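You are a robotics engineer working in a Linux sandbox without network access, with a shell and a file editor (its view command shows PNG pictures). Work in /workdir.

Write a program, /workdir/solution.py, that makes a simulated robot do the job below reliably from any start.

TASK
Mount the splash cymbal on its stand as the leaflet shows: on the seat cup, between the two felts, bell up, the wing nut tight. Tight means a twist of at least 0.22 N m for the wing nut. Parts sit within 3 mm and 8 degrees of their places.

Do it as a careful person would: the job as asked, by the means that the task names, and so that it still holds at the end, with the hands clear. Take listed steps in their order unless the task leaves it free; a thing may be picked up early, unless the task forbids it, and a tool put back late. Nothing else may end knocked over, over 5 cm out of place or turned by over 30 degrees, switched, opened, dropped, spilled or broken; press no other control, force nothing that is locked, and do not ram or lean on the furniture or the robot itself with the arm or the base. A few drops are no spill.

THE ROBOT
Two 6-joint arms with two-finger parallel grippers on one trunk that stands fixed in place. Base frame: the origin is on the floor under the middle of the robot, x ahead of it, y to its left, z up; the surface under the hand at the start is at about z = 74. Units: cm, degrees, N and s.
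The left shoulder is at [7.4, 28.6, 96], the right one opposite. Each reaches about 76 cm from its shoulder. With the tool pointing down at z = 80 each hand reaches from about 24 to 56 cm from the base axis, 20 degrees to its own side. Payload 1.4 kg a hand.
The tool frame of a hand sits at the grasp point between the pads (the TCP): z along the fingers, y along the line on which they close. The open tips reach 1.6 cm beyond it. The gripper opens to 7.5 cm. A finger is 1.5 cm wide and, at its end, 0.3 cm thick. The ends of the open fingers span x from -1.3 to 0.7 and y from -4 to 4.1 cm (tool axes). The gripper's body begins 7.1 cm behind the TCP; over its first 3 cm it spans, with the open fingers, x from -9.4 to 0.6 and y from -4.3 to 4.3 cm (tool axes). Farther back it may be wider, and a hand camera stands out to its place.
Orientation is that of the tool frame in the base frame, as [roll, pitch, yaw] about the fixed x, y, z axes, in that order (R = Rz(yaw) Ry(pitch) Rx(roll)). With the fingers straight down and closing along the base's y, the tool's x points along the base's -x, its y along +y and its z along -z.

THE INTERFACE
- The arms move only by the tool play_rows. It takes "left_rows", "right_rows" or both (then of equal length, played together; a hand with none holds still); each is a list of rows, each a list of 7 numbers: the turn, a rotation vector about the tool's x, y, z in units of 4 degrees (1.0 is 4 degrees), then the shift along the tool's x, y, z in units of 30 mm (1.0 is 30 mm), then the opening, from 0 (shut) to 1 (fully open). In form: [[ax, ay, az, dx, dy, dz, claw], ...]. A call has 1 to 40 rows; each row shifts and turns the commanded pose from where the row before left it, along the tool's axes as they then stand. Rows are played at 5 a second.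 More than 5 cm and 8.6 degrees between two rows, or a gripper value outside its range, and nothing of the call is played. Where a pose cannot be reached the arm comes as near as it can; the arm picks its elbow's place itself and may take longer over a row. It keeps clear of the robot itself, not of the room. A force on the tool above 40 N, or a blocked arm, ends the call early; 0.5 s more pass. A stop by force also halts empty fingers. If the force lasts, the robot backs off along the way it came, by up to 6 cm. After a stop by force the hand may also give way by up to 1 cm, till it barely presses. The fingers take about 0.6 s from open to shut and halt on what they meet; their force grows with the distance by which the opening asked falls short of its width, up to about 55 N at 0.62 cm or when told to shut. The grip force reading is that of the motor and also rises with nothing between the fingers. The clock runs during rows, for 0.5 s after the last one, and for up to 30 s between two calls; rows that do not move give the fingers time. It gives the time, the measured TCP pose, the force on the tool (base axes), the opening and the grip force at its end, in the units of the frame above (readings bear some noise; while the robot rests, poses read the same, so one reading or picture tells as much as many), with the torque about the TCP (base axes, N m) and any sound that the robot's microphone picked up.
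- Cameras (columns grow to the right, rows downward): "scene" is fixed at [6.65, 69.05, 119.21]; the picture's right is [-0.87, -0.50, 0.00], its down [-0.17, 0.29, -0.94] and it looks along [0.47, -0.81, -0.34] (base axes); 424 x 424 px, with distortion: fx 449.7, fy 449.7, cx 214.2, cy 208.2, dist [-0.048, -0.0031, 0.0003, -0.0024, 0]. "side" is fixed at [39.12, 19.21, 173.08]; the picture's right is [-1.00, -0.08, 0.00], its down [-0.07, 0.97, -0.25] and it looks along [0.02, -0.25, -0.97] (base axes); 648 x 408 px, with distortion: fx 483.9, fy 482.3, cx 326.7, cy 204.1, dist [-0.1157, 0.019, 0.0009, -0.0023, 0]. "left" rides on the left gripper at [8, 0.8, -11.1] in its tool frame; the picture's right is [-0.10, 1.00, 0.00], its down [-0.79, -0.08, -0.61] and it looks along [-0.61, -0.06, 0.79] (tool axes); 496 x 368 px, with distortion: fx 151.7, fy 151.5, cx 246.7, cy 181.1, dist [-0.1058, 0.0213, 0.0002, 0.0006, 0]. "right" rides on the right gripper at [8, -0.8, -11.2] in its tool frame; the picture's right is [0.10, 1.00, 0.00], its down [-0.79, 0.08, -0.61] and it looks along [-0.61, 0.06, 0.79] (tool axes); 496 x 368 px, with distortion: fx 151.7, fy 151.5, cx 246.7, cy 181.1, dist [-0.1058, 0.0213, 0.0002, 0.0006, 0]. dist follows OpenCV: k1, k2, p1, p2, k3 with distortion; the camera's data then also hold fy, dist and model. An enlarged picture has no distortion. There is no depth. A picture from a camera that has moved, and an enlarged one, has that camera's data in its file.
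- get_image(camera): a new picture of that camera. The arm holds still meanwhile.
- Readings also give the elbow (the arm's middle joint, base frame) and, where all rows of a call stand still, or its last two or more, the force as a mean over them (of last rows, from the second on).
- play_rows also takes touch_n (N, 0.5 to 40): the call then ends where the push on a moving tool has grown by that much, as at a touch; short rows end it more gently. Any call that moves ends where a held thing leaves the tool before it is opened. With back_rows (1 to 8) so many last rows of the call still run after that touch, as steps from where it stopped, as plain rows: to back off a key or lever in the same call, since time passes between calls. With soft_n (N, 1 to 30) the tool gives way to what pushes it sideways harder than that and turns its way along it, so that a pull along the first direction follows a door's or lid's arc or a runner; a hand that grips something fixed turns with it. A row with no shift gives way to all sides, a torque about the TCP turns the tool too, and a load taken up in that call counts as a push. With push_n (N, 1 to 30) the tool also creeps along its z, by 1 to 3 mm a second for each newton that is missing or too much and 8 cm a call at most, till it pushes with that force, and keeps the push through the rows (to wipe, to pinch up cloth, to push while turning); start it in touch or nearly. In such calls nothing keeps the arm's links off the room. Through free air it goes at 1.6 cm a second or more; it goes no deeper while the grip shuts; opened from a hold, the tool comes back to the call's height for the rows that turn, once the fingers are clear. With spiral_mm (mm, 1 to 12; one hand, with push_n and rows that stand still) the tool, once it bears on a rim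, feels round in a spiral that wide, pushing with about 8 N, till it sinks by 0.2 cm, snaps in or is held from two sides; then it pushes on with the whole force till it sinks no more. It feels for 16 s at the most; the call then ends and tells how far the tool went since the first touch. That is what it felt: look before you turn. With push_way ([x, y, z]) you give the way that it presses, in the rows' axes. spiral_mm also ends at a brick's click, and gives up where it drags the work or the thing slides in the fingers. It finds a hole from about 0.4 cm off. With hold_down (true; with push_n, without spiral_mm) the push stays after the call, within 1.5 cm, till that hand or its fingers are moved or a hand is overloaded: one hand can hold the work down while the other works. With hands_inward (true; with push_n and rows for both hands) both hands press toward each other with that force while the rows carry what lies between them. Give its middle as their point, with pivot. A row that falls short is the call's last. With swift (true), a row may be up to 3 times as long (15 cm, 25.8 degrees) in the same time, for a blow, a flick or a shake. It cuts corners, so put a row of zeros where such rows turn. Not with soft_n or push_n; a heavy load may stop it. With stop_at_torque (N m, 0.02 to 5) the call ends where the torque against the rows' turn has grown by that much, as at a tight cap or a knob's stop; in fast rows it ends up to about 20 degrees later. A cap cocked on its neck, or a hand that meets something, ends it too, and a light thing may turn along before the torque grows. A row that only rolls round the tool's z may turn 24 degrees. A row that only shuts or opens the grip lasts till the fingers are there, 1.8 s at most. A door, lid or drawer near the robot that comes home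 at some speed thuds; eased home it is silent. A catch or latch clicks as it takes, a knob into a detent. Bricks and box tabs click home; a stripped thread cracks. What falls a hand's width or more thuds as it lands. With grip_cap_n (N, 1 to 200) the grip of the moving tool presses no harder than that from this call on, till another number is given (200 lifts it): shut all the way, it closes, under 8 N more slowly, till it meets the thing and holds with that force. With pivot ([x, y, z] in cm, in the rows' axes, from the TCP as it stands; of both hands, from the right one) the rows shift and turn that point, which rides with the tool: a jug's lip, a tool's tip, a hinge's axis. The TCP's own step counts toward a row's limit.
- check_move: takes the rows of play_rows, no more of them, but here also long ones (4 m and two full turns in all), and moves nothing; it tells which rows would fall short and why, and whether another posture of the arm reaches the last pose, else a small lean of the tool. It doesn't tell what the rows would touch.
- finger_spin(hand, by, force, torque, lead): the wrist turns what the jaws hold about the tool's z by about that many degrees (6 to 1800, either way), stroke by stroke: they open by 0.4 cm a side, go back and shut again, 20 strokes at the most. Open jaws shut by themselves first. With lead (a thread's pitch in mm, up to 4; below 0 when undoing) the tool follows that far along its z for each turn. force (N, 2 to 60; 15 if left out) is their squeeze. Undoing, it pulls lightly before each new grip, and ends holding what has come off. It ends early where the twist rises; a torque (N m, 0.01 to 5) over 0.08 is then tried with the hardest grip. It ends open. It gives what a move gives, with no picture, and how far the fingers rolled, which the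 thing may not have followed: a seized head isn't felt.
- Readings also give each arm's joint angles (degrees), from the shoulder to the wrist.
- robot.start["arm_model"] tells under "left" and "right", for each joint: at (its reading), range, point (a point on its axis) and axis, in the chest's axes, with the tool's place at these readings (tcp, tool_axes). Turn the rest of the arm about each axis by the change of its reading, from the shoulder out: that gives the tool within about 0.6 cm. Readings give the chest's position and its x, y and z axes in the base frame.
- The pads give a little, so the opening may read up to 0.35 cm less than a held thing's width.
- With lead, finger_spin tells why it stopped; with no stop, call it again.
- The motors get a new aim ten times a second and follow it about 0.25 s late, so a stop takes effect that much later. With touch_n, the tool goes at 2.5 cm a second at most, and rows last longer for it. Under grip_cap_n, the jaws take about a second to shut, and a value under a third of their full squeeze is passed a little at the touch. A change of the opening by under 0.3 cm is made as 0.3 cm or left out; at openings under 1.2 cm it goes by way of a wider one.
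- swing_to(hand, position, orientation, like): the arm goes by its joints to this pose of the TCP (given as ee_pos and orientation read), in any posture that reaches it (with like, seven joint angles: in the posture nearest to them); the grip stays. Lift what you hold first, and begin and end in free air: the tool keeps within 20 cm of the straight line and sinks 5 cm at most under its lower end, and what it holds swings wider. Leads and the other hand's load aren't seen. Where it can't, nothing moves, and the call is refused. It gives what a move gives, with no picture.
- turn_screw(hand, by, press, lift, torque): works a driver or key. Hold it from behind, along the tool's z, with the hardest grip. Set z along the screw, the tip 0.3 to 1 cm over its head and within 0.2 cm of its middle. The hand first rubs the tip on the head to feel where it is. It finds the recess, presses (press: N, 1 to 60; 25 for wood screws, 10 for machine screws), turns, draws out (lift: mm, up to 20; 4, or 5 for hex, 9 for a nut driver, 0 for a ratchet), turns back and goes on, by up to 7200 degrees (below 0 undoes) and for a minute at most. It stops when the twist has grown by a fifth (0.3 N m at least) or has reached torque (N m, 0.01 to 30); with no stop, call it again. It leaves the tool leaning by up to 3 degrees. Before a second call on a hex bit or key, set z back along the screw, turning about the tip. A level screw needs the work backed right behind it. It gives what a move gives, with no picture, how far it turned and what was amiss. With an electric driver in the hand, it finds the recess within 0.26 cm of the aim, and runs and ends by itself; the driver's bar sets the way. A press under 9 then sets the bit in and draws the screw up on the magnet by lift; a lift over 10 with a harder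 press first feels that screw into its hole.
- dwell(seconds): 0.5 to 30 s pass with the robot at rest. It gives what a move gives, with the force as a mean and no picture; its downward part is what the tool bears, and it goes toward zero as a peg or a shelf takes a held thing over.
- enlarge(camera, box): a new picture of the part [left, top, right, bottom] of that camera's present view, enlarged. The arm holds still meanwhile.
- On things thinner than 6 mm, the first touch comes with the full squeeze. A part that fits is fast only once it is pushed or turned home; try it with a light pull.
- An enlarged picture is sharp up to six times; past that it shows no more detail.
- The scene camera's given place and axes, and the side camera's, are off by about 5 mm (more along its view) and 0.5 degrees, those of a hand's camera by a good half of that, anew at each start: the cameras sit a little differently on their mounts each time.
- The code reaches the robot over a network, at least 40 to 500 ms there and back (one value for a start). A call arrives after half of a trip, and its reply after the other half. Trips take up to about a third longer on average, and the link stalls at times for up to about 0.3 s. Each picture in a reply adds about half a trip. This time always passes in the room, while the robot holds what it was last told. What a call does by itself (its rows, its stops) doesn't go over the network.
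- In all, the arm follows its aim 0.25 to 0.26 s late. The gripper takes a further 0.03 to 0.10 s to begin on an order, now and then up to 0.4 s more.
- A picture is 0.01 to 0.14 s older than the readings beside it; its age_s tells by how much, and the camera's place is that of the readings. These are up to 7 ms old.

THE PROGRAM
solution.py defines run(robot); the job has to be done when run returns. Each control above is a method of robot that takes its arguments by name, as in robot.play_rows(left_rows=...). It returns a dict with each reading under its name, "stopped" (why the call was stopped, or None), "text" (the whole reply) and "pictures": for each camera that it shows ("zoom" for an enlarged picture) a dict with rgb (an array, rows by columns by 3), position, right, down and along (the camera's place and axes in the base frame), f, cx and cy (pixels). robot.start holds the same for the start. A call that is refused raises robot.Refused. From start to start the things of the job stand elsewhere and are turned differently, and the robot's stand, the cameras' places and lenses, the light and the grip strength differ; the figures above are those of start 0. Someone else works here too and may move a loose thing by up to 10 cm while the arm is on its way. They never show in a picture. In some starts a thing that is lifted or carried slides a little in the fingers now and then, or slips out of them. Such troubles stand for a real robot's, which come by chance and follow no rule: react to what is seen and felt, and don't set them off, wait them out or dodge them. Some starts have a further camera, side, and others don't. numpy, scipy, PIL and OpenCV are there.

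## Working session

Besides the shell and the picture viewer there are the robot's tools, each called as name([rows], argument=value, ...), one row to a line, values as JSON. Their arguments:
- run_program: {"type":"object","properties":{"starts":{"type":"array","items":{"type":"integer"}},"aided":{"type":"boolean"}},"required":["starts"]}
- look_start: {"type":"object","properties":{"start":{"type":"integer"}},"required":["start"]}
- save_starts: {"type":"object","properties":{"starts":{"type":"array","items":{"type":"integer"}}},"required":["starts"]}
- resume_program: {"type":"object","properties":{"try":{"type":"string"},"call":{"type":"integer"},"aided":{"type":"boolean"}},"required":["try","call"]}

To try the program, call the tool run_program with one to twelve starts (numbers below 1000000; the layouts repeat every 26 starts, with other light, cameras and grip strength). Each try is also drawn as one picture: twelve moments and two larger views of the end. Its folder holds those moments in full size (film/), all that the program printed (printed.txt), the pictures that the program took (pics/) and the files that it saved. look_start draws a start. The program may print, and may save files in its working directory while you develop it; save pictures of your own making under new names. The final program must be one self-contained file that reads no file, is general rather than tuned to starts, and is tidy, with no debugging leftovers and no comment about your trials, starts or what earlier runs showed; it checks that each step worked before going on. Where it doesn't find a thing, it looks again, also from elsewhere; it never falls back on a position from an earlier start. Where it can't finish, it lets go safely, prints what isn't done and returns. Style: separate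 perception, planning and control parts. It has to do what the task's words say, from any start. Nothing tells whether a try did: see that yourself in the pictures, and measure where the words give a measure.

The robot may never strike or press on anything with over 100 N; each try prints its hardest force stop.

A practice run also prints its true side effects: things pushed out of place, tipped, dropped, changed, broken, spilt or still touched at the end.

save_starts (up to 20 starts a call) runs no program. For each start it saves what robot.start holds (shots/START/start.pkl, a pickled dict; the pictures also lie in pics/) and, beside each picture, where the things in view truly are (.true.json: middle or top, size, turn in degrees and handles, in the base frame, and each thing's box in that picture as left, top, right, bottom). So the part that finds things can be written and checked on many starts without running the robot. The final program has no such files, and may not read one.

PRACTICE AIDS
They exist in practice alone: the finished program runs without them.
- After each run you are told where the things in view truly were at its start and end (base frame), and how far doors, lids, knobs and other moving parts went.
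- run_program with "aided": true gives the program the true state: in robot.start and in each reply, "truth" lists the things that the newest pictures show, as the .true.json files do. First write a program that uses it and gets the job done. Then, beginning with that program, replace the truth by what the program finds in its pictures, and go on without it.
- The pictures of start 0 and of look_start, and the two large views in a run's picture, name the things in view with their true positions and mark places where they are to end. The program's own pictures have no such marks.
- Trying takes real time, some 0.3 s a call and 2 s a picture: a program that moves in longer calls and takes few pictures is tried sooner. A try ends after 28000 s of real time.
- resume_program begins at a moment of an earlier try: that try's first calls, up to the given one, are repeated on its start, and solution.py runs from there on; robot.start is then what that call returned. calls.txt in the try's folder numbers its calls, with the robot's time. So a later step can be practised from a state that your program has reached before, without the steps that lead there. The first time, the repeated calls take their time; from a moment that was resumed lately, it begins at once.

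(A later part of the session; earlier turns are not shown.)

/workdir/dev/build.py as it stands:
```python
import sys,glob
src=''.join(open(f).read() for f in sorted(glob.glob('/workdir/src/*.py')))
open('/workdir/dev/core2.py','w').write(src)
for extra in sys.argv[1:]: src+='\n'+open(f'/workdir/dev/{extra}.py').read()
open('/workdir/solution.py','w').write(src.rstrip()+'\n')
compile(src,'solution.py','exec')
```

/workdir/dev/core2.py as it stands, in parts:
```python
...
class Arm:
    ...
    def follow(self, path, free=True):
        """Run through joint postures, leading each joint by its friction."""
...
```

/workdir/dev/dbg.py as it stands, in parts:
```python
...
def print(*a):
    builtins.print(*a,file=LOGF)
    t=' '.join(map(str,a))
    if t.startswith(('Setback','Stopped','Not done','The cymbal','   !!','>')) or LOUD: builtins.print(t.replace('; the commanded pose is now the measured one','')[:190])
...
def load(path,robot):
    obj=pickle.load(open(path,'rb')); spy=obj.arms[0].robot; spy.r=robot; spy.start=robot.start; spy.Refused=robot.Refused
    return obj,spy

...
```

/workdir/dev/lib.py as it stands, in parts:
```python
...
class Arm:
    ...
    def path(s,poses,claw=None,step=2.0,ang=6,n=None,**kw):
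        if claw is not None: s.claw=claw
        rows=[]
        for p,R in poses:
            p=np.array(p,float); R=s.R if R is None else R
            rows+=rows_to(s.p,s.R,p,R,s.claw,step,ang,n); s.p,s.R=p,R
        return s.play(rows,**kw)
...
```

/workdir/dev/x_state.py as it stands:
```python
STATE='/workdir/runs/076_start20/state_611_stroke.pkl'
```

run_program(starts=[234,235,236,237,238,239,240,241,242,243,244,245], aided=true)

```text
start 234: the program ran to its end; ended at 1040 s after 643 calls; force stops 0; side effects: none; picture: runs/080_start234/film.png
truly, at the start (base frame, cm): seat cup middle [40.5, -15.5, 76.7], turned -90.0 degrees; cymbal felt middle [50.0, -15.5, 75.5], turned -90.0 degrees; splash cymbal middle [45.0, 15.0, 80.4], turned -90.0 degrees; cymbal felt middle [47.8, -22.2, 75.5], turned -54.0 degrees; wing nut middle [40.0, -24.0, 76.1], turned -65.0 degrees; cymbal stand middle [45.0, -3.0, 83.3], turned -90.0 degrees; grey parts board middle [45.0, -3.0, 77.8], turned -90.0 degrees
truly, at the end (base frame, cm): seat cup middle [45.1, -3.1, 88.9], turned -73.0 degrees; cymbal felt middle [45.2, -3.1, 88.6], turned -63.0 degrees; splash cymbal middle [45.2, -3.1, 88.7], turned -102.0 degrees; cymbal felt middle [45.2, -3.1, 90.0], turned -31.0 degrees; wing nut middle [45.1, -3.1, 91.9], turned -40.0 degrees; address label middle [41.3, 64.0, 81.5], turned -90.0 degrees; label feeder middle [45.6, 64.0, 77.7], turned -90.0 degrees; cymbal stand middle [45.1, -3.1, 83.3], turned -91.0 degrees
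Setback: the seat cup is not where it was.
The cymbal is mounted.

start 235: the program ran to its end; ended at 910 s after 607 calls; force stops 0; side effects: none; picture: runs/080_start235/film.png
truly, at the start (base frame, cm): seat cup middle [45.5, -15.5, 76.7], turned -90.0 degrees; cymbal felt middle [55.1, -17.3, 75.5], turned 28.0 degrees; splash cymbal middle [50.0, 15.0, 80.4], turned -90.0 degrees; cymbal felt middle [54.0, -24.0, 75.5], turned -90.0 degrees; wing nut middle [45.0, -24.0, 76.1], turned -65.0 degrees; cymbal stand middle [50.0, -3.0, 83.3], turned -90.0 degrees; grey parts board middle [50.0, -3.0, 77.8], turned -90.0 degrees
truly, at the end (base frame, cm): seat cup middle [50.2, -2.9, 88.9], turned -77.0 degrees; cymbal felt middle [50.2, -2.9, 88.6], turned 22.0 degrees; splash cymbal middle [50.3, -2.9, 88.7], turned -69.0 degrees; cymbal felt middle [50.3, -3.0, 90.0], turned -67.0 degrees; wing nut middle [50.2, -3.0, 91.9], turned -47.0 degrees; address label middle [46.3, 64.0, 81.5], turned -90.0 degrees; label feeder middle [50.6, 64.0, 77.7], turned -90.0 degrees
The cymbal is mounted.

start 236: the program ran to its end; ended at 945 s after 684 calls; force stops 0; side effects: none; picture: runs/080_start236/film.png
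truly, at the start (base frame, cm): seat cup middle [45.5, -10.5, 76.7], turned -90.0 degrees; cymbal felt middle [55.3, -8.7, 75.5], turned 7.0 degrees; splash cymbal middle [50.0, 20.0, 80.4], turned -90.0 degrees; cymbal felt middle [52.5, -18.6, 75.5], turned 59.0 degrees; wing nut middle [45.0, -19.0, 76.1], turned -65.0 degrees; cymbal stand middle [50.0, 2.0, 83.3], turned -90.0 degrees; grey parts board middle [50.0, 2.0, 77.8], turned -90.0 degrees
truly, at the end (base frame, cm): seat cup middle [49.9, 2.1, 88.9], turned -91.0 degrees; cymbal felt middle [49.8, 2.0, 88.6], turned 17.0 degrees; splash cymbal middle [49.9, 2.0, 88.7], turned -97.0 degrees; cymbal felt middle [49.9, 2.0, 90.0], turned 72.0 degrees; wing nut middle [49.9, 2.0, 91.9], turned -46.0 degrees; address label middle [46.3, 69.0, 81.5], turned -90.0 degrees
Setback: the felt is not where it was.
The cymbal is mounted.

start 237: the program ran to its end; ended at 837 s after 621 calls; force stops 0; side effects: none; picture: runs/080_start237/film.png
truly, at the start (base frame, cm): seat cup middle [41.7, -10.3, 76.7], turned -16.0 degrees; cymbal felt middle [50.0, -10.5, 75.5], turned -90.0 degrees; splash cymbal middle [45.0, 20.0, 80.4], turned -90.0 degrees; cymbal felt middle [49.0, -19.0, 75.5], turned -90.0 degrees; wing nut middle [40.0, -19.0, 76.1], turned -65.0 degrees; cymbal stand middle [45.0, 2.0, 83.3], turned -90.0 degrees; grey parts board middle [45.0, 2.0, 77.8], turned -90.0 degrees
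truly, at the end (base frame, cm): seat cup middle [45.1, 2.0, 88.9], turned -3.0 degrees; cymbal felt middle [45.2, 2.0, 88.6], turned -77.0 degrees; splash cymbal middle [45.2, 2.0, 88.7], turned -104.0 degrees; cymbal felt middle [45.2, 2.1, 90.0], turned -68.0 degrees; wing nut middle [45.1, 2.0, 91.9], turned -38.0 degrees; address label middle [41.3, 69.0, 81.5], turned -90.0 degrees; label feeder middle [45.6, 69.0, 77.7], turned -90.0 degrees; cymbal stand middle [45.1, 2.0, 83.3], turned -91.0 degrees; grey parts board middle [45.0, 2.0, 77.8], turned -90.0 degrees
The cymbal is mounted.

start 238: the program ran to its end; ended at 925 s after 645 calls; force stops 0; side effects: none; picture: runs/080_start238/film.png
truly, at the start (base frame, cm): seat cup middle [39.7, -7.1, 76.7], turned -104.0 degrees; cymbal felt middle [50.0, -5.5, 75.5], turned -90.0 degrees; splash cymbal middle [45.0, 25.0, 80.4], turned -90.0 degrees; cymbal felt middle [47.3, -12.1, 75.5], turned 96.0 degrees; wing nut middle [40.0, -14.0, 76.1], turned -65.0 degrees; cymbal stand middle [45.0, 7.0, 83.3], turned -90.0 degrees; grey parts board middle [45.0, 7.0, 77.8], turned -90.0 degrees
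truly, at the end (base frame, cm): seat cup middle [45.0, 6.9, 88.9], turned -91.0 degrees; cymbal felt middle [45.0, 6.9, 88.6], turned -80.0 degrees; splash cymbal middle [45.1, 6.9, 88.7], turned -117.0 degrees; cymbal felt middle [45.0, 6.9, 90.0], turned 117.0 degrees; wing nut middle [44.9, 7.0, 91.9], turned -36.0 degrees; cymbal stand middle [44.9, 7.0, 83.3], turned -91.0 degrees; grey parts board middle [45.0, 7.0, 77.8], turned -90.0 degrees; address label middle [41.3, 74.0, 81.5], turned -90.0 degrees
Setback: the felt is not where it was.
The cymbal is mounted.

start 239: the program ran to its end; ended at 956 s after 655 calls; force stops 0; side effects: none; picture: runs/080_start239/film.png
truly, at the start (base frame, cm): seat cup middle [35.5, -5.5, 76.7], turned -90.0 degrees; cymbal felt middle [45.0, -5.5, 75.5], turned -90.0 degrees; splash cymbal middle [40.0, 25.0, 80.4], turned -90.0 degrees; cymbal felt middle [42.5, -11.6, 75.5], turned -135.0 degrees; wing nut middle [35.0, -14.0, 76.1], turned -65.0 degrees; cymbal stand middle [40.0, 7.0, 83.3], turned -90.0 degrees; grey parts board middle [40.0, 7.0, 77.8], turned -90.0 degrees; leaflet middle [69.8, 8.9, 87.3], turned -87.0 degrees
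truly, at the end (base frame, cm): seat cup middle [40.1, 7.1, 88.9], turned -84.0 degrees; cymbal felt middle [40.1, 7.1, 88.6], turned -76.0 degrees; splash cymbal middle [40.1, 7.1, 88.7], turned -119.0 degrees; cymbal felt middle [40.1, 7.1, 90.0], turned -121.0 degrees; wing nut middle [40.0, 7.0, 91.9], turned -32.0 degrees; cymbal stand middle [40.0, 7.0, 83.3], turned -91.0 degrees; grey parts board middle [40.0, 7.0, 77.8], turned -90.0 degrees
The cymbal is mounted.

start 240: the program ran to its end; ended at 1089 s after 652 calls; force stops 0; side effects: none; picture: runs/080_start240/film.png
truly, at the start (base frame, cm): seat cup middle [37.0, -6.3, 76.7], turned -19.0 degrees; cymbal felt middle [45.0, -5.5, 75.5], turned -90.0 degrees; splash cymbal middle [40.0, 25.0, 80.4], turned -90.0 degrees; cymbal felt middle [42.6, -15.4, 75.5], turned 73.0 degrees; wing nut middle [35.0, -14.0, 76.1], turned -65.0 degrees; cymbal stand middle [40.0, 7.0, 83.3], turned -90.0 degrees; grey parts board middle [40.0, 7.0, 77.8], turned -90.0 degrees
truly, at the end (base frame, cm): seat cup middle [40.0, 6.9, 88.9], turned -13.0 degrees; cymbal felt middle [39.9, 6.9, 88.6], turned -74.0 degrees; splash cymbal middle [39.9, 7.0, 88.7], turned -115.0 degrees; cymbal felt middle [39.9, 6.9, 90.0], turned 100.0 degrees; wing nut middle [40.0, 6.9, 91.9], turned -32.0 degrees; cymbal stand middle [40.0, 6.9, 83.3], turned -91.0 degrees; grey parts board middle [40.0, 7.0, 77.8], turned -90.0 degrees; address label middle [36.3, 74.0, 81.5], turned -90.0 degrees
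The cymbal is mounted.

start 241: the program ran to its end; ended at 817 s after 616 calls; force stops 0; side effects: none; picture: runs/080_start241/film.png
truly, at the start (base frame, cm): seat cup middle [41.4, -6.7, 76.7], turned 14.0 degrees; cymbal felt middle [50.0, -5.5, 75.5], turned -90.0 degrees; splash cymbal middle [45.0, 25.0, 80.4], turned -90.0 degrees; cymbal felt middle [50.8, -12.1, 75.5], turned -4.0 degrees; wing nut middle [40.0, -14.0, 76.1], turned -65.0 degrees; cymbal stand middle [45.0, 7.0, 83.3], turned -90.0 degrees; grey parts board middle [45.0, 7.0, 77.8], turned -90.0 degrees
truly, at the end (base frame, cm): seat cup middle [45.0, 6.9, 88.9], turned 36.0 degrees; cymbal felt middle [45.0, 6.9, 88.6], turned -105.0 degrees; splash cymbal middle [45.1, 6.9, 88.7], turned -106.0 degrees; cymbal felt middle [45.1, 6.8, 90.0], turned 16.0 degrees; wing nut middle [45.0, 6.9, 91.9], turned -31.0 degrees; cymbal stand middle [45.0, 6.9, 83.3], turned -91.0 degrees; grey parts board middle [45.0, 7.0, 77.8], turned -90.0 degrees; address label middle [41.3, 74.0, 81.5], turned -90.0 degrees
The cymbal is mounted.

start 242: the program ran to its end; ended at 1062 s after 693 calls; force stops 0; side effects: none; picture: runs/080_start242/film.png
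truly, at the start (base frame, cm): seat cup middle [41.3, -10.6, 76.7], turned 149.0 degrees; cymbal felt middle [50.0, -10.5, 75.5], turned -90.0 degrees; splash cymbal middle [45.0, 20.0, 80.4], turned -90.0 degrees; cymbal felt middle [49.0, -19.0, 75.5], turned -90.0 degrees; wing nut middle [40.9, -21.1, 75.8], turned -122.0 degrees; cymbal stand middle [45.0, 2.0, 83.3], turned -90.0 degrees; grey parts board middle [45.0, 2.0, 77.8], turned -90.0 degrees
truly, at the end (base frame, cm): seat cup middle [45.1, 2.0, 88.9], turned 154.0 degrees; cymbal felt middle [45.1, 1.9, 88.6], turned -73.0 degrees; splash cymbal middle [45.1, 1.9, 88.7], turned -101.0 degrees; cymbal felt middle [45.0, 2.0, 90.0], turned -61.0 degrees; wing nut middle [45.0, 1.9, 91.9], turned 142.0 degrees; address label middle [41.3, 69.0, 81.5], turned -90.0 degrees; label feeder middle [45.6, 69.0, 77.7], turned -90.0 degrees; cymbal stand middle [45.0, 1.9, 83.3], turned -91.0 degrees
The cymbal is mounted.

start 243: the program ran to its end; ended at 1011 s after 732 calls; force stops 0; side effects: none; picture: runs/080_start243/film.png
truly, at the start (base frame, cm): seat cup middle [45.5, -10.5, 76.7], turned -90.0 degrees; cymbal felt middle [55.0, -10.5, 75.5], turned -90.0 degrees; splash cymbal middle [50.0, 20.0, 80.4], turned -90.0 degrees; cymbal felt middle [52.2, -18.7, 75.5], turned -63.0 degrees; wing nut middle [45.0, -19.0, 76.1], turned -65.0 degrees; cymbal stand middle [50.0, 2.0, 83.3], turned -90.0 degrees; grey parts board middle [50.0, 2.0, 77.8], turned -90.0 degrees
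truly, at the end (base frame, cm): seat cup middle [50.0, 2.1, 88.9], turned -79.0 degrees; cymbal felt middle [50.1, 2.2, 88.6], turned -53.0 degrees; splash cymbal middle [50.0, 2.1, 88.7], turned -85.0 degrees; cymbal felt middle [50.0, 2.2, 90.0], turned -51.0 degrees; wing nut middle [50.0, 2.2, 91.9], turned -54.0 degrees; address label middle [46.3, 69.0, 81.5], turned -90.0 degrees
   !! 650 ['stopped in row 3 (left hand): the held thing left the tool']
Setback: the wing nut left the fingers.
> lost wing nut at [49.34  2.85 90.77] w 2.74 from [ 45.74 -18.52  76.05] stand [50.16  2.46] now [50.0, 1.7, 91.9] yaw-57.0 tilt0
   !! 680 ['stopped in row 4 (left hand): the held thing left the tool']
Setback: the wing nut left the fingers.
> lost wing nut at [52.08  2.35 91.34] w 0.4 from [ 45.74 -18.52  76.05] stand [50.03  2.36] now [49.9, 2.2, 91.9] yaw-13.0 tilt0
The cymbal is mounted.

start 244: the program ran to its end; ended at 982 s after 642 calls; force stops 0; side effects: none; picture: runs/080_start244/film.png
truly, at the start (base frame, cm): seat cup middle [40.5, -15.5, 76.7], turned -90.0 degrees; cymbal felt middle [50.0, -15.5, 75.5], turned -90.0 degrees; splash cymbal middle [45.0, 15.0, 80.4], turned -90.0 degrees; cymbal felt middle [49.0, -24.0, 75.5], turned -90.0 degrees; wing nut middle [40.5, -23.4, 75.8], turned 112.0 degrees; cymbal stand middle [45.0, -3.0, 83.3], turned -90.0 degrees; grey parts board middle [45.0, -3.0, 77.8], turned -90.0 degrees
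truly, at the end (base frame, cm): seat cup middle [45.1, -3.1, 88.9], turned -79.0 degrees; cymbal felt middle [45.2, -3.0, 88.6], turned -77.0 degrees; splash cymbal middle [45.3, -3.1, 88.7], turned -102.0 degrees; cymbal felt middle [45.2, -3.1, 90.0], turned -66.0 degrees; wing nut middle [45.1, -3.1, 91.9], turned 135.0 degrees; address label middle [41.3, 64.0, 81.5], turned -90.0 degrees; label feeder middle [45.6, 64.0, 77.7], turned -90.0 degrees; cymbal stand middle [45.1, -3.1, 83.3], turned -91.0 degrees
The cymbal is mounted.

start 245: the program ran to its end; ended at 884 s after 632 calls; force stops 0; side effects: none; picture: runs/080_start245/film.png
truly, at the start (base frame, cm): seat cup middle [44.3, -19.3, 76.7], turned -155.0 degrees; cymbal felt middle [55.0, -20.5, 75.5], turned -90.0 degrees; splash cymbal middle [50.0, 10.0, 80.4], turned -90.0 degrees; cymbal felt middle [54.0, -29.0, 75.5], turned -90.0 degrees; wing nut middle [45.0, -29.0, 76.1], turned -65.0 degrees; cymbal stand middle [50.0, -8.0, 83.3], turned -90.0 degrees; grey parts board middle [50.0, -8.0, 77.8], turned -90.0 degrees
truly, at the end (base frame, cm): seat cup middle [50.1, -7.9, 88.9], turned -151.0 degrees; cymbal felt middle [50.2, -7.9, 88.6], turned -77.0 degrees; splash cymbal middle [50.1, -8.0, 88.7], turned -67.0 degrees; cymbal felt middle [50.1, -7.9, 90.0], turned -100.0 degrees; wing nut middle [50.0, -8.0, 91.9], turned -49.0 degrees; address label middle [46.3, 59.0, 81.5], turned -90.0 degrees; label feeder middle [50.6, 59.0, 77.7], turned -90.0 degrees; cymbal stand middle [50.0, -8.0, 83.3], turned -91.0 degrees; grey parts board middle [50.0, -8.0, 77.8], turned -90.0 degrees
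   !! 166 ['heard: thud', 'stopped in row 9 (right hand): the held thing left the tool']
Setback: the felt left the fingers.
> lost felt at [ 52.96 -16.79  95.76] w 0.0 from [ 54.1  -29.04  75.51] stand [50.07 -8.04] now [50.1, -7.9, 88.6] yaw-76.0 tilt0 [53.9, -22.6, 75.5] yaw-121.0 tilt0
The cymbal is mounted.
```

```bash
cd /workdir && awk '/^#6[0-9][0-9] |^#7[0-9][0-9] |!!|Setback|> lost/' runs/080_start243/log.txt | cut -c1-260; for d in runs/080_*; do echo "$d strokes $(grep -c ' screw ' $d/log.txt) last: $(grep ' screw ' $d/log.txt | tail -1 | cut -c1-200)"; done
```

```text
#609 screw l False az12 l40 -> az-77 l40 w 1.78 T [0.03 0.08 0.07 0.06 0.09 0.04 0.02] Fz 12.2 lat 2.5 [50.0, 1.9, 83.3] yaw-91.0 tilt0 drift [ 0.06 -0.03]
#613 gauge wing nut True 0.83 rod 0.90 hole [ 0.09  0.06 -1.05] t1.7 y-77 d [ 0.1   0.06 -0.05] | truth [50.0, 1.9, 91.9] y101.0 t0 tint [0.15 0.14]
#624 screw l False az14 l40 -> az-76 l39 w 4.46 T [-0.07  0.06  0.07  0.06 -0.01  0.02  0.08  0.06] Fz 13.4 lat 2.8 [50.0, 1.9, 83.3] yaw-91.0 tilt0 drift [ 0.07 -0.04]
#628 gauge wing nut True 0.76 rod 0.90 hole [-0.02  0.03 -1.05] t0.9 y-167 d [-0.03  0.03 -0.05] | truth [50.0, 1.9, 91.9] y10.0 t0 tint [0.24 0.28]
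#640 screw l False az13 l40 -> az-75 l39 w 1.65 T [0.04 0.08 0.07 0.1  0.13 0.15 0.28 0.42] Fz 13.1 lat 3.4 [50.0, 1.9, 83.3] yaw-91.0 tilt0 drift [ 0.06 -0.04]
#644 gauge wing nut True 0.86 rod 0.98 hole [ 0.01  0.05 -1.07] t1.5 y126 d [ 0.03  0.06 -0.07] | truth [50.0, 1.9, 91.9] y-55.0 t0 tint [0.16 0.18]
   !! 650 ['stopped in row 3 (left hand): the held thing left the tool; the commanded pose is now the measured one']
Setback: the wing nut left the fingers.
> lost wing nut at [49.34  2.85 90.77] w 2.74 from [ 45.74 -18.52  76.05] stand [50.16  2.46] now [50.0, 1.7, 91.9] yaw-57.0 tilt0
#662 gauge wing nut True 0.82 rod 0.78 hole [-0.17  0.19 -0.99] t0.9 y125 d [-0.24  0.07  0.01] | truth [49.9, 1.8, 91.9] y-57.0 t0 tint [0.16 0.09] [0.14 0.13]
#668 gauge wing nut True 0.81 rod 0.65 hole [ 0.09 -0.04 -1.14] t1.1 y124 d [ 0.01 -0.05 -0.14] | truth [49.9, 1.8, 91.9] y-57.0 t0 tint [0.25 0.19]
#672 gauge wing nut True 0.82 rod 0.88 hole [ 0.01  0.09 -1.04] t1.5 y126 d [ 0.02  0.11 -0.04] | truth [49.9, 1.8, 91.9] y-57.0 t0 tint [0.16 0.16]
   !! 680 ['stopped in row 4 (left hand): the held thing left the tool; the commanded pose is now the measured one']
Setback: the wing nut left the fingers.
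> lost wing nut at [52.08  2.35 91.34] w 0.4 from [ 45.74 -18.52  76.05] stand [50.03  2.36] now [49.9, 2.2, 91.9] yaw-13.0 tilt0
#692 gauge wing nut True 0.69 rod 0.76 hole [-0.07  0.17 -1.01] t0.1 y171 d [-0.08  0.43 -0.01] | truth [50.0, 2.2, 91.9] y-13.0 t0 tint [0.2  0.12] [0.13 0.28]
#698 gauge wing nut True 0.79 rod 0.90 hole [ 0.12 -0.07 -1.16] t1.3 y169 d [ 0.13 -0.03 -0.16] | truth [50.0, 2.2, 91.9] y-13.0 t0 tint [0.12 0.17]
#702 gauge wing nut True 0.80 rod 0.85 hole [ 0.03 -0.03 -1.08] t1.0 y168 d [ 0.05 -0.   -0.08] | truth [50.0, 2.2, 91.9] y-13.0 t0 tint [0.32 0.2 ]
#711 screw l False az-11 l33 -> az-75 l32 w 1.68 T [ 0.02  0.33  0.03 -0.05  0.45  0.43  0.27 -0.05  0.05  0.09  0.17 -0.03  0.26  0.29  0.27] Fz 13.5 lat 3.8 [50.0, 2.2, 83.3] yaw-86.0 tilt0 drift [0.02 0.06]
#715 gauge wing nut True 0.83 rod 1.00 hole [ 0.01  0.02 -1.1 ] t1.5 y131 d [ 0.07  0.06 -0.1 ] | truth [50.0, 2.2, 91.9] y-50.0 t0 tint [0.18 0.17]
#722 screw l True az-49 l33 -> az-79 l33 w 1.65 T [-0.01  0.02  0.4 ] Fz 13.4 lat 3.5 [50.0, 2.2, 83.3] yaw-86.0 tilt0 drift [0.08 0.1 ]
#728 gauge wing nut True 0.78 rod 0.95 hole [ 0.11 -0.08 -1.16] t1.3 y127 d [ 0.07 -0.08 -0.16] | truth [50.0, 2.2, 91.9] y-54.0 t0 tint [0.19 0.25]
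#731 end 1010.5
runs/080_start234 strokes 25 last: #634 screw r True az80 l33 -> az49 l34 w 4.46 T [0.   0.15 0.37 0.5 ] Fz 12.3 lat 3.0 [45.1, -3.1, 83.3] yaw-91.0 tilt0 drift [0.04 0.02]
runs/080_start235 strokes 25 last: #598 screw r True az78 l40 -> az42 l40 w 4.47 T [0.02 0.14 0.36 0.43 0.52] Fz 13.1 lat 2.2 [50.2, -3.0, 83.3] yaw-91.0 tilt0 drift [0.08 0.05]
runs/080_start236 strokes 25 last: #674 screw l True az12 l33 -> az-74 l32 w 1.69 T [0.03 0.06 0.07 0.07 0.04 0.24 0.4  0.48] Fz 14.2 lat 2.2 [49.9, 2.0, 83.3] yaw-91.0 tilt0 drift [-0.01  0.  ]
runs/080_start237 strokes 25 last: #612 screw r True az89 l33 -> az58 l34 w 4.45 T [0.01 0.27 0.28 0.4  0.48] Fz 12.5 lat 2.8 [45.1, 2.0, 83.3] yaw-91.0 tilt0 drift [ 0.02 -0.  ]
runs/080_start238 strokes 25 last: #635 screw l True az14 l33 -> az-62 l32 w 1.66 T [-0.03  0.07  0.11  0.04  0.15  0.3   0.46] Fz 13.7 lat 2.2 [44.9, 7.0, 83.3] yaw-91.0 tilt0 drift [0.02 0.  ]
runs/080_start239 strokes 25 last: #646 screw r True az93 l33 -> az58 l34 w 4.44 T [0.03 0.16 0.27 0.38 0.51] Fz 13.5 lat 3.0 [40.0, 7.0, 83.3] yaw-91.0 tilt0 drift [0.04 0.01]
runs/080_start240 strokes 25 last: #643 screw r True az97 l33 -> az60 l33 w 4.45 T [-0.04  0.15  0.26  0.43  0.46] Fz 12.5 lat 2.3 [40.0, 6.9, 83.3] yaw-91.0 tilt0 drift [ 0.01 -0.02]
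runs/080_start241 strokes 25 last: #606 screw l True az15 l33 -> az-58 l32 w 1.68 T [-0.03  0.12  0.16  0.06  0.21  0.33  0.41  0.46] Fz 14.3 lat 1.9 [45.0, 6.9, 83.3] yaw-91.0 tilt0 drift [ 0.05 -0.02]
runs/080_start242 strokes 25 last: #684 screw r True az85 l33 -> az53 l34 w 4.46 T [0.   0.25 0.28 0.42 0.54] Fz 12.7 lat 2.5 [45.0, 1.9, 83.3] yaw-91.0 tilt0 drift [ 0.02 -0.01]
runs/080_start243 strokes 27 last: #722 screw l True az-49 l33 -> az-79 l33 w 1.65 T [-0.01  0.02  0.4 ] Fz 13.4 lat 3.5 [50.0, 2.2, 83.3] yaw-86.0 tilt0 drift [0.08 0.1 ]
runs/080_start244 strokes 25 last: #633 screw r True az81 l33 -> az47 l34 w 4.44 T [-0.01  0.15  0.31  0.42  0.47] Fz 13.0 lat 2.9 [45.1, -3.1, 83.3] yaw-91.0 tilt0 drift [0.03 0.  ]
runs/080_start245 strokes 25 last: #623 screw r True az71 l33 -> az40 l34 w 4.46 T [-0.01  0.23  0.37  0.35  0.49] Fz 12.1 lat 1.9 [50.0, -8.0, 83.3] yaw-91.0 tilt0 drift [0.01 0.01]
```

```bash
cd /workdir && ls runs/080_start243 | head -40; sed -n '644,652p;672,682p' runs/080_start243/calls.txt | cut -c1-400; grep ' screw ' runs/080_start243/log.txt | cut -c1-170
```

```text
calls.txt
film
film.png
follow.pkl
log.txt
ov
pics
printed.txt
solution.py
state_0_survey.pkl
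state_102_mount2.pkl
state_12_mount0.pkl
state_165_mount3.pkl
state_223_fasten4.pkl
state_521_stroke.pkl
state_536_stroke.pkl
state_550_stroke.pkl
state_565_stroke.pkl
state_580_stroke.pkl
state_595_stroke.pkl
state_610_stroke.pkl
state_61_mount1.pkl
state_625_stroke.pkl
state_641_stroke.pkl
state_669_stroke.pkl
state_699_stroke.pkl
state_712_stroke.pkl
state_728_withdraw.pkl
644 866.6 s enlarge
645 869.5 s play_rows
646 870.9 s play_rows
647 872.6 s play_rows
648 874.0 s play_rows
649 875.4 s play_rows
650 876.9 s play_rows
651 877.0 s get_image
652 877.1 s get_image
672 911.7 s enlarge
673 913.7 s play_rows
674 915.4 s play_rows
675 916.8 s play_rows
676 918.2 s play_rows
677 919.6 s play_rows
678 921.1 s play_rows
679 923.0 s play_rows
680 924.8 s play_rows
681 924.9 s get_image
682 925.1 s get_image
#269 screw r False az86 l51 -> az-25 l50 w 4.49 T [-0.04  0.02  0.07  0.03  0.1   0.06  0.05  0.05  0.01] Fz 0.2 lat 4.5 [50.0, 2.0, 83.3] yaw-90.0 tilt0 drift [-0.2  -0.
#298 screw l False az-33 l41 -> az-95 l40 w 4.46 T [0.03 0.07 0.09 0.05 0.03 0.04] Fz 4.4 lat 5.7 [50.0, 2.0, 83.4] yaw-90.0 tilt0 drift [-0.05  0.  ]
#311 screw l False az-3 l40 -> az-77 l39 w 1.78 T [-0.02  0.07  0.07  0.02  0.02  0.02] Fz 1.9 lat 3.9 [50.0, 2.0, 83.3] yaw-90.0 tilt0 drift [0.   0.01]
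#326 screw l False az15 l40 -> az-77 l39 w 4.46 T [-0.07  0.08  0.11  0.05  0.06  0.06  0.05  0.05] Fz 1.8 lat 4.8 [50.0, 2.0, 83.3] yaw-90.0 tilt0 drift [0.01 0.03]
#341 screw l False az11 l40 -> az-78 l39 w 1.78 T [-0.03  0.09  0.07  0.04  0.06  0.03  0.05] Fz 2.1 lat 4.6 [50.0, 2.0, 83.3] yaw-90.0 tilt0 drift [0.02 0.03]
#356 screw l False az14 l40 -> az-76 l39 w 4.46 T [-0.08  0.06  0.09  0.08  0.09  0.05  0.06  0.08] Fz 3.0 lat 4.3 [50.0, 2.0, 83.3] yaw-90.0 tilt0 drift [0.05 0.03]
#371 screw l False az15 l40 -> az-77 l39 w 1.78 T [-0.03  0.1   0.03  0.04  0.05  0.06  0.05  0.06] Fz 1.2 lat 3.1 [50.0, 1.9, 83.3] yaw-90.0 tilt0 drift [0.04 0.03]
#386 screw l False az16 l40 -> az-76 l39 w 4.46 T [-0.04  0.09  0.08  0.09  0.07  0.1   0.06  0.06] Fz 2.0 lat 2.4 [50.0, 1.9, 83.3] yaw-90.0 tilt0 drift [0.04 0.02]
#401 screw l False az7 l40 -> az-77 l39 w 1.78 T [0.01 0.06 0.1  0.05 0.01 0.07 0.01] Fz 2.5 lat 3.0 [50.0, 1.9, 83.3] yaw-90.0 tilt0 drift [0.04 0.03]
#416 screw l False az17 l40 -> az-77 l39 w 4.46 T [-0.05  0.07  0.11  0.09  0.11  0.07  0.05  0.08] Fz 1.9 lat 3.6 [50.0, 1.9, 83.3] yaw-90.0 tilt0 drift [0.04 0.02]
#431 screw l False az12 l40 -> az-77 l39 w 1.78 T [0.04 0.07 0.07 0.02 0.06 0.04 0.06] Fz 3.2 lat 3.2 [50.0, 1.9, 83.3] yaw-90.0 tilt0 drift [0.05 0.01]
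#446 screw l False az16 l40 -> az-77 l39 w 4.46 T [0.02 0.06 0.08 0.04 0.04 0.08 0.08 0.12] Fz 2.0 lat 3.0 [50.0, 1.9, 83.3] yaw-90.0 tilt0 drift [ 0.04 -0.  ]
#461 screw l False az10 l40 -> az-77 l40 w 1.78 T [0.03 0.08 0.03 0.08 0.11 0.03 0.05] Fz 0.9 lat 3.3 [50.0, 1.9, 83.3] yaw-90.0 tilt0 drift [ 0.03 -0.01]
#476 screw l False az15 l40 -> az-77 l39 w 4.46 T [0.   0.09 0.05 0.1  0.09 0.05 0.03 0.04] Fz 12.9 lat 3.3 [50.0, 1.9, 83.3] yaw-90.0 tilt0 drift [ 0.04 -0.02]
#491 screw l False az13 l40 -> az-77 l39 w 1.78 T [-0.01  0.06  0.11  0.05  0.11  0.08  0.05  0.03] Fz 13.1 lat 2.8 [50.0, 1.9, 83.3] yaw-91.0 tilt0 drift [ 0.04 -0.02]
#506 screw l False az15 l40 -> az-76 l39 w 4.46 T [-0.06  0.05  0.04  0.08  0.05  0.08  0.03  0.05] Fz 13.2 lat 2.5 [50.0, 1.9, 83.3] yaw-91.0 tilt0 drift [ 0.04 -0.02]
#520 screw l False az13 l40 -> az-77 l40 w 1.78 T [0.03 0.04 0.04 0.04 0.02 0.05 0.05] Fz 13.0 lat 2.8 [50.0, 1.9, 83.3] yaw-91.0 tilt0 drift [ 0.05 -0.02]
#535 screw l False az15 l40 -> az-76 l39 w 4.46 T [-0.04  0.06  0.11  0.12  0.08  0.04  0.07  0.02] Fz 13.9 lat 3.0 [50.0, 1.9, 83.3] yaw-91.0 tilt0 drift [ 0.05 -0.02]
#549 screw l False az13 l40 -> az-77 l40 w 1.78 T [0.01 0.05 0.07 0.05 0.03 0.06 0.08] Fz 13.1 lat 2.6 [50.0, 1.9, 83.3] yaw-91.0 tilt0 drift [ 0.05 -0.02]
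#564 screw l False az14 l40 -> az-76 l40 w 4.46 T [0.02 0.05 0.04 0.04 0.09 0.06 0.02 0.07] Fz 13.2 lat 3.2 [50.0, 1.9, 83.3] yaw-91.0 tilt0 drift [ 0.06 -0.03]
#579 screw l False az13 l40 -> az-77 l40 w 1.78 T [-0.03  0.08  0.06  0.1   0.07  0.06  0.03  0.05] Fz 12.8 lat 3.0 [50.0, 1.9, 83.3] yaw-91.0 tilt0 drift [ 0.06 -0.03]
#594 screw l False az15 l40 -> az-76 l39 w 4.46 T [0.03 0.08 0.08 0.09 0.08 0.08 0.03 0.04] Fz 14.5 lat 2.3 [50.0, 1.9, 83.3] yaw-91.0 tilt0 drift [ 0.07 -0.03]
#609 screw l False az12 l40 -> az-77 l40 w 1.78 T [0.03 0.08 0.07 0.06 0.09 0.04 0.02] Fz 12.2 lat 2.5 [50.0, 1.9, 83.3] yaw-91.0 tilt0 drift [ 0.06 -0.03]
#624 screw l False az14 l40 -> az-76 l39 w 4.46 T [-0.07  0.06  0.07  0.06 -0.01  0.02  0.08  0.06] Fz 13.4 lat 2.8 [50.0, 1.9, 83.3] yaw-91.0 tilt0 drift [ 0.07 -0.04]
#640 screw l False az13 l40 -> az-75 l39 w 1.65 T [0.04 0.08 0.07 0.1  0.13 0.15 0.28 0.42] Fz 13.1 lat 3.4 [50.0, 1.9, 83.3] yaw-91.0 tilt0 drift [ 0.06 -0.04]
#711 screw l False az-11 l33 -> az-75 l32 w 1.68 T [ 0.02  0.33  0.03 -0.05  0.45  0.43  0.27 -0.05  0.05  0.09  0.17 -0.03  0.26  0.29  0.27] Fz 13.5 lat 3.8 [50.0, 2.2,
#722 screw l True az-49 l33 -> az-79 l33 w 1.65 T [-0.01  0.02  0.4 ] Fz 13.4 lat 3.5 [50.0, 2.2, 83.3] yaw-86.0 tilt0 drift [0.08 0.1 ]
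```

```bash
cd /workdir && cat > dev/t_fl.py <<'EOF'
import pickle,sys,numpy as np
sys.path.insert(0,'dev')
np.set_printoptions(precision=2,suppress=True,linewidth=200)
FL=pickle.load(open(f'runs/{sys.argv[1]}/follow.pkl','rb'))
a,b=int(sys.argv[2]),int(sys.argv[3])
for f in FL:
    if a<=f['n']<=b: print(f['n'],f['side'],'q',np.degrees(f['q']),'lag',np.degrees(f['aim']-f['q']),'F',f['F'],'T',f['T'],f['load'])
EOF
python3 dev/t_fl.py 080_start243 612 722; cat dev/x_phase.py dev/res.sh
```

```text
614 left q [ 38.1   40.39  65.88  48.1  118.4   44.41] lag [-0.19  0.48  0.21 -0.47  0.25  0.39] F [-3.0, 3.4, -0.9] T [0.01, 0.04, -0.03] None
616 left q [ 38.17  40.6   66.    48.7  118.21  44.19] lag [-0.26  5.42  4.61  6.76 -4.11 -0.56] F [2.2, -1.5, 15.5] T [0.02, -0.04, -0.07] wing nut
617 left q [ 36.42  35.42  75.63  37.53 110.69  29.29] lag [-0.41  3.56  5.11  7.29 -3.95 -1.5 ] F [0.5, -0.7, 13.2] T [-0.17, -0.21, 0.06] wing nut
618 left q [ 34.18  32.1   81.79  30.29 100.39  14.5 ] lag [-0.52  4.    4.43  9.01 -2.6  -1.03] F [2.0, -1.4, 13.0] T [-0.06, 0.02, 0.07] wing nut
619 left q [31.59 31.18 83.48 28.3  89.31  0.99] lag [-0.53  4.09  4.34  9.3  -1.28 -1.04] F [2.1, -0.8, 12.4] T [-0.08, -0.05, 0.06] wing nut
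620 left q [ 29.02  32.7   80.63  31.63  77.99 -13.19] lag [-0.52  5.4   4.21  8.62  0.34 -0.42] F [-0.3, -0.2, 13.6] T [-0.05, -0.18, -0.01] wing nut
621 left q [ 26.87  35.86  74.89  38.41  68.14 -27.51] lag [-0.65  5.44  3.91  7.69  1.38 -0.56] F [-2.0, 0.8, 13.5] T [-0.06, -0.14, 0.02] wing nut
622 left q [ 24.97  41.26  65.01  49.73  59.38 -43.68] lag [-0.53  5.8   2.9   6.85  2.99 -0.46] F [-2.7, 0.7, 13.1] T [-0.04, -0.27, 0.08] wing nut
623 left q [ 24.92  41.68  64.18  50.69  59.09 -44.6 ] lag [-0.56  5.79  2.95  6.62  2.96 -0.48] F [-1.0, -0.4, 13.4] T [0.02, -0.25, 0.06] wing nut
626 left q [ 38.35  39.99  66.88  47.19 118.    44.12] lag [ 0.19  0.35  0.37 -0.48  0.38  0.34] F [-3.5, 2.7, -0.4] T [0.01, -0.02, -0.01] None
629 left q [ 38.18  39.93  66.69  46.93 117.92  44.1 ] lag [-0.25 -1.57  1.63 -1.11 -0.37 -0.71] F [1.1, -0.8, 0.3] T [-0.02, 0.02, 0.03] None
630 left q [ 38.11  39.6   67.03  47.13 117.91  43.78] lag [-0.25 -1.36  1.49 -0.58 -0.4  -0.55] F [2.4, -2.0, 0.1] T [-0.01, 0.0, 0.01] None
632 left q [ 38.1   39.69  67.5   47.7  117.92  43.39] lag [-0.24  5.29  4.68  6.99 -4.12 -0.66] F [0.9, -1.3, 15.3] T [0.0, -0.09, 0.04] wing nut
633 left q [ 36.39  34.28  77.51  36.21 109.89  28.12] lag [-0.46  3.76  4.55  8.07 -3.5  -1.2 ] F [1.3, -1.4, 12.8] T [-0.04, -0.08, 0.08] wing nut
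634 left q [34.09 31.26 83.11 29.63 99.73 13.69] lag [-0.54  4.    4.18  9.35 -2.32 -1.09] F [1.3, -1.3, 12.9] T [-0.08, -0.1, 0.07] wing nut
635 left q [31.51 30.56 84.29 28.19 89.    0.69] lag [-0.61  3.99  4.39  9.27 -1.35 -1.65] F [1.4, -0.8, 12.5] T [-0.09, -0.13, 0.1] wing nut
636 left q [ 28.93  31.76  82.38  30.38  78.2  -12.39] lag [-0.53  5.63  3.26  9.74  0.15 -1.66] F [-1.9, -0.2, 13.6] T [-0.08, -0.13, 0.13] wing nut
637 left q [ 26.81  35.12  76.3   37.29  69.   -25.19] lag [-0.46  5.03  4.18  7.78  1.53 -1.55] F [1.0, -0.2, 12.9] T [-0.18, -0.09, 0.15] wing nut
638 left q [ 25.33  39.38  68.48  46.2   62.09 -37.6 ] lag [-0.56  5.08  3.89  6.68  2.23 -2.15] F [-1.9, -0.1, 13.5] T [-0.05, -0.18, 0.28] wing nut
639 left q [ 24.9   41.37  64.79  50.29  59.89 -42.7 ] lag [-0.67  5.45  3.12  6.8   2.3  -2.74] F [-3.3, -1.0, 13.1] T [0.07, -0.14, 0.42] wing nut
642 left q [ 38.49  40.08  66.97  47.88 118.81  46.1 ] lag [ 0.1   0.65 -0.14 -0.02  0.5   0.37] F [-1.5, 2.3, 0.5] T [0.0, 0.02, -0.04] None
645 left q [ 39.59  51.15  45.55  68.82 125.3   64.6 ] lag [ 0.01 -0.13  1.5  -1.3   0.31  0.11] F [-1.1, 2.2, -0.6] T [-0.03, -0.02, -0.01] None
647 left q [ 39.67  51.18  46.02  69.33 125.23  65.1 ] lag [ 0.13  5.43  4.1   4.47 -6.02 -0.23] F [1.5, -1.9, 15.5] T [0.13, -0.01, 0.02] wing nut
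648 left q [ 38.47  41.15  65.24  49.91 120.61  49.72] lag [-0.11  3.64  4.24  6.32 -6.09 -3.53] F [0.3, -0.9, 12.3] T [-0.21, -0.24, 0.33] wing nut
649 left q [ 38.19  38.76  69.87  44.78 118.03  41.01] lag [-0.39  3.65  4.1   7.16 -5.71 -0.61] F [2.1, -1.7, 12.4] T [0.16, -0.07, 0.03] wing nut
655 left q [ 36.91  30.52  79.03  40.43 109.59  31.1 ] lag [ 0.18 -1.35 -0.05 -0.47  0.78  1.14] F [0.2, -1.1, -0.4] T [-0.05, -0.01, -0.02] None
656 left q [10.81 21.44 70.68 59.4  92.31  1.89] lag [-0.56 -2.39  1.99 -1.59 -1.12  0.45] F [-0.1, 0.9, -0.8] T [-0.02, -0.04, 0.04] None
657 left q [10.56 22.51 84.8  48.05 86.59 -3.4 ] lag [-0.3  -0.5   2.18 -2.33 -1.07  0.65] F [-0.7, 0.9, -0.3] T [0.0, 0.03, 0.04] None
658 right q [17.22 22.1  85.81 45.83 91.4  -0.38] lag [ 0.31  0.78 -0.92 -0.33  0.12  0.23] F [-1.7, -1.2, -1.9] T [0.0, 0.0, 0.05] None
663 right q [-15.27 -16.67 113.11  66.63  85.56 -17.58] lag [-0.9  -0.28  0.5   0.47 -0.96 -1.05] F [0.2, 0.3, 0.8] T [-0.03, -0.06, -0.03] None
665 left q [31.51 13.42 88.09 40.88 88.39  2.31] lag [ 0.25 -1.38  1.33 -2.03  0.47  1.33] F [1.0, -0.6, 0.5] T [-0.04, 0.02, -0.01] None
666 left q [31.77 30.71 78.12 34.11 89.01  2.52] lag [ 0.12  0.14  0.14 -2.16  0.41  1.12] F [-1.2, 1.0, -0.6] T [0.01, 0.02, -0.01] None
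669 left q [31.81 31.22 83.5  27.5  89.29  2.18] lag [ 0.14  0.21  0.41 -1.35  0.26  0.68] F [0.1, -0.7, 1.5] T [0.0, -0.01, -0.04] None
670 left q [ 39.91  53.46  41.5   72.33 126.32  69.18] lag [ 0.16  1.53 -2.75  1.14  0.35  1.48] F [-1.9, 2.6, -0.6] T [-0.04, -0.01, -0.03] None
673 left q [ 39.81  56.02  36.41  76.51 126.49  70.53] lag [-0.11  0.69 -1.12  0.14  0.44  1.59] F [-0.4, 0.2, -0.9] T [-0.03, 0.03, -0.05] None
675 left q [ 39.78  55.98  37.09  76.49 126.62  70.7 ] lag [-0.28  5.82  1.31  0.54 -5.22  1.83] F [-2.0, 0.6, 14.6] T [-0.06, -0.09, -0.05] wing nut
676 left q [ 38.97  44.    59.99  55.29 122.99  55.81] lag [-0.45  3.79  1.98  1.49 -5.82 -2.62] F [-1.6, -1.4, 12.2] T [-0.2, -0.24, 0.45] wing nut
677 left q [ 38.49  41.6   64.51  50.21 120.61  49.8 ] lag [-0.38  3.54  2.41  2.   -5.35 -2.34] F [-1.3, 0.2, 11.8] T [-0.3, -0.21, 0.43] wing nut
678 left q [ 37.5   39.29  68.81  45.   116.81  43.2 ] lag [ 0.08  3.62  2.32  3.19 -3.73 -1.35] F [-1.3, 0.4, 12.3] T [-0.3, -0.17, 0.27] wing nut
679 left q [ 36.72  36.8   74.12  38.03 112.78  33.38] lag [-0.07  3.38  2.15  5.12 -3.42  0.32] F [-2.3, 1.9, 9.6] T [-0.22, -0.17, -0.05] wing nut
685 left q [ 34.53  30.83  79.74  31.03 103.18  18.61] lag [ 0.24 -1.    0.06  0.19  0.65  0.67] F [2.5, -1.1, 0.0] T [-0.04, -0.01, -0.03] None
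686 left q [ 34.53  30.86  68.18  42.79 103.3   18.7 ] lag [ 0.23 -1.25 -0.49 -0.31  0.53  0.59] F [0.4, -0.3, -0.9] T [-0.02, -0.02, -0.03] None
687 left q [11.32 22.77 83.42 48.33 87.3  -2.69] lag [-0.41 -1.6   1.48 -0.72 -0.94 -0.21] F [3.2, -0.6, 0.9] T [0.02, 0.02, 0.03] None
688 right q [16.78 22.68 85.25 46.26 91.51 -1.01] lag [ 0.45 -0.1   0.27 -0.81 -0.33  0.56] F [-1.5, -0.8, -0.9] T [0.03, 0.02, 0.02] None
693 right q [-14.79 -17.2  113.58  66.22  85.71 -16.83] lag [-0.99 -0.65  0.93  0.68 -1.26 -1.25] F [0.3, 0.6, -0.1] T [-0.03, -0.04, 0.0] None
695 left q [31.29 20.16 76.61 52.94 88.4   2.03] lag [ 0.18 -1.42 -0.02 -0.61  0.52  0.65] F [-0.4, 0.3, -1.1] T [-0.02, 0.02, -0.03] None
696 left q [31.46 37.11 64.62 48.21 88.71  2.27] lag [ 0.13  0.15  0.11 -1.88  0.62  0.42] F [-2.1, 1.9, -0.6] T [0.0, 0.03, 0.0] None
699 left q [31.29 37.04 70.87 40.91 88.88  1.71] lag [-0.13  0.33  0.48 -0.86  0.45  0.  ] F [-1.0, -0.4, 2.1] T [-0.02, 0.05, 0.01] None
700 left q [33.52 38.31 68.22 44.61 99.7  19.89] lag [ 0.25  0.62 -0.79 -0.2   0.81  0.62] F [-1.2, 1.3, -0.3] T [-0.03, -0.01, 0.01] None
704 left q [33.67 38.57 68.2  44.9  99.68 19.82] lag [ 0.84  5.33  3.47  4.61 -2.87  0.5 ] F [1.3, 2.3, 16.4] T [0.05, 0.01, 0.05] wing nut
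705 left q [32.22 36.86 71.39 41.3  92.2   6.5 ] lag [ 0.17  4.    2.83  5.07 -3.17 -0.56] F [1.3, 0.5, 12.2] T [0.02, -0.05, 0.09] wing nut
706 left q [30.43 37.68 70.   42.71 83.3  -7.09] lag [ 0.14  5.3   2.55  5.18 -2.05 -1.03] F [-1.6, 2.7, 13.6] T [-0.06, -0.09, 0.17] wing nut
707 left q [ 29.03  39.42  67.03  45.92  75.99 -19.39] lag [ 0.18  5.13  2.56  4.86 -0.57 -0.04] F [-1.7, 3.4, 13.2] T [-0.09, -0.03, -0.03] wing nut
708 left q [ 27.71  43.56  59.38  54.    69.18 -33.09] lag [-0.03  4.89  2.85  3.74 -0.46 -1.75] F [-1.4, 1.4, 12.6] T [0.12, -0.03, 0.26] wing nut
709 left q [ 27.06  46.82  53.34  60.12  65.51 -41.61] lag [-0.05  4.79  2.9   3.04  0.21 -1.91] F [-2.7, 1.9, 14.1] T [0.02, -0.18, 0.29] wing nut
710 left q [ 27.02  46.83  53.25  60.24  65.37 -41.92] lag [-0.05  5.05  2.47  3.39  0.15 -2.27] F [-0.5, 0.5, 13.5] T [0.13, -0.02, 0.27] wing nut
713 left q [ 36.5   46.07  53.9   60.02 113.22  47.32] lag [ 0.31  1.01 -1.34 -0.1   0.94  0.61] F [-2.2, 2.1, -0.4] T [-0.03, -0.02, -0.03] None
716 left q [ 29.27  38.63  67.44  45.03  77.89 -16.22] lag [-0.37  0.68 -0.77 -0.23 -0.62 -0.47] F [0.1, -0.4, 0.9] T [0.0, -0.02, 0.03] None
717 left q [ 29.05  38.57  67.4   45.01  77.32 -16.31] lag [-0.39 -1.14  0.5  -1.03 -0.55 -0.54] F [0.9, -0.7, -0.1] T [0.01, -0.01, 0.04] None
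719 left q [ 29.47  38.75  67.57  45.29  77.52 -16.82] lag [ 0.89  5.49  3.52  5.65 -1.91  0.45] F [0.9, 2.8, 17.0] T [0.07, -0.03, -0.01] wing nut
720 left q [ 27.67  42.5   61.02  52.31  68.59 -31.5 ] lag [ 0.83  5.05  2.95  4.64 -0.68  0.04] F [-0.6, 3.4, 13.0] T [-0.06, 0.01, 0.02] wing nut
721 left q [ 26.78  48.39  50.02  63.24  63.2  -45.19] lag [ 0.48  5.07  2.72  3.87 -0.99 -2.51] F [-1.7, 2.4, 13.4] T [0.11, -0.14, 0.4] wing nut
RANGE=(-95,13)
def run(robot):
    job=resume(robot,STATE); i,lean,middle,half=job.args; arm=job.arms[i]; nut=job.scene.parts[-1]
    global LOUD,SAVE; LOUD=True; SAVE=False
    low,high=RANGE
    for k in range(8):
        if job.stroke(arm,nut,lean,(low+high)/2,(high-low)/2): break
    job.swing(arm,nut,(low+high)/2,lean); job.back_off(arm,nut); job.check_seat(nut,[arm]); print('done',k)
#!/bin/bash
# res.sh RUN_START CALL [extras]
f=$(ls /workdir/runs/$1/state_$2_*.pkl | head -1); echo "STATE='$f'" > /workdir/dev/x_state.py; shift; shift; python3 /workdir/dev/build.py dbg x_state x_res "$@"; echo $f
```

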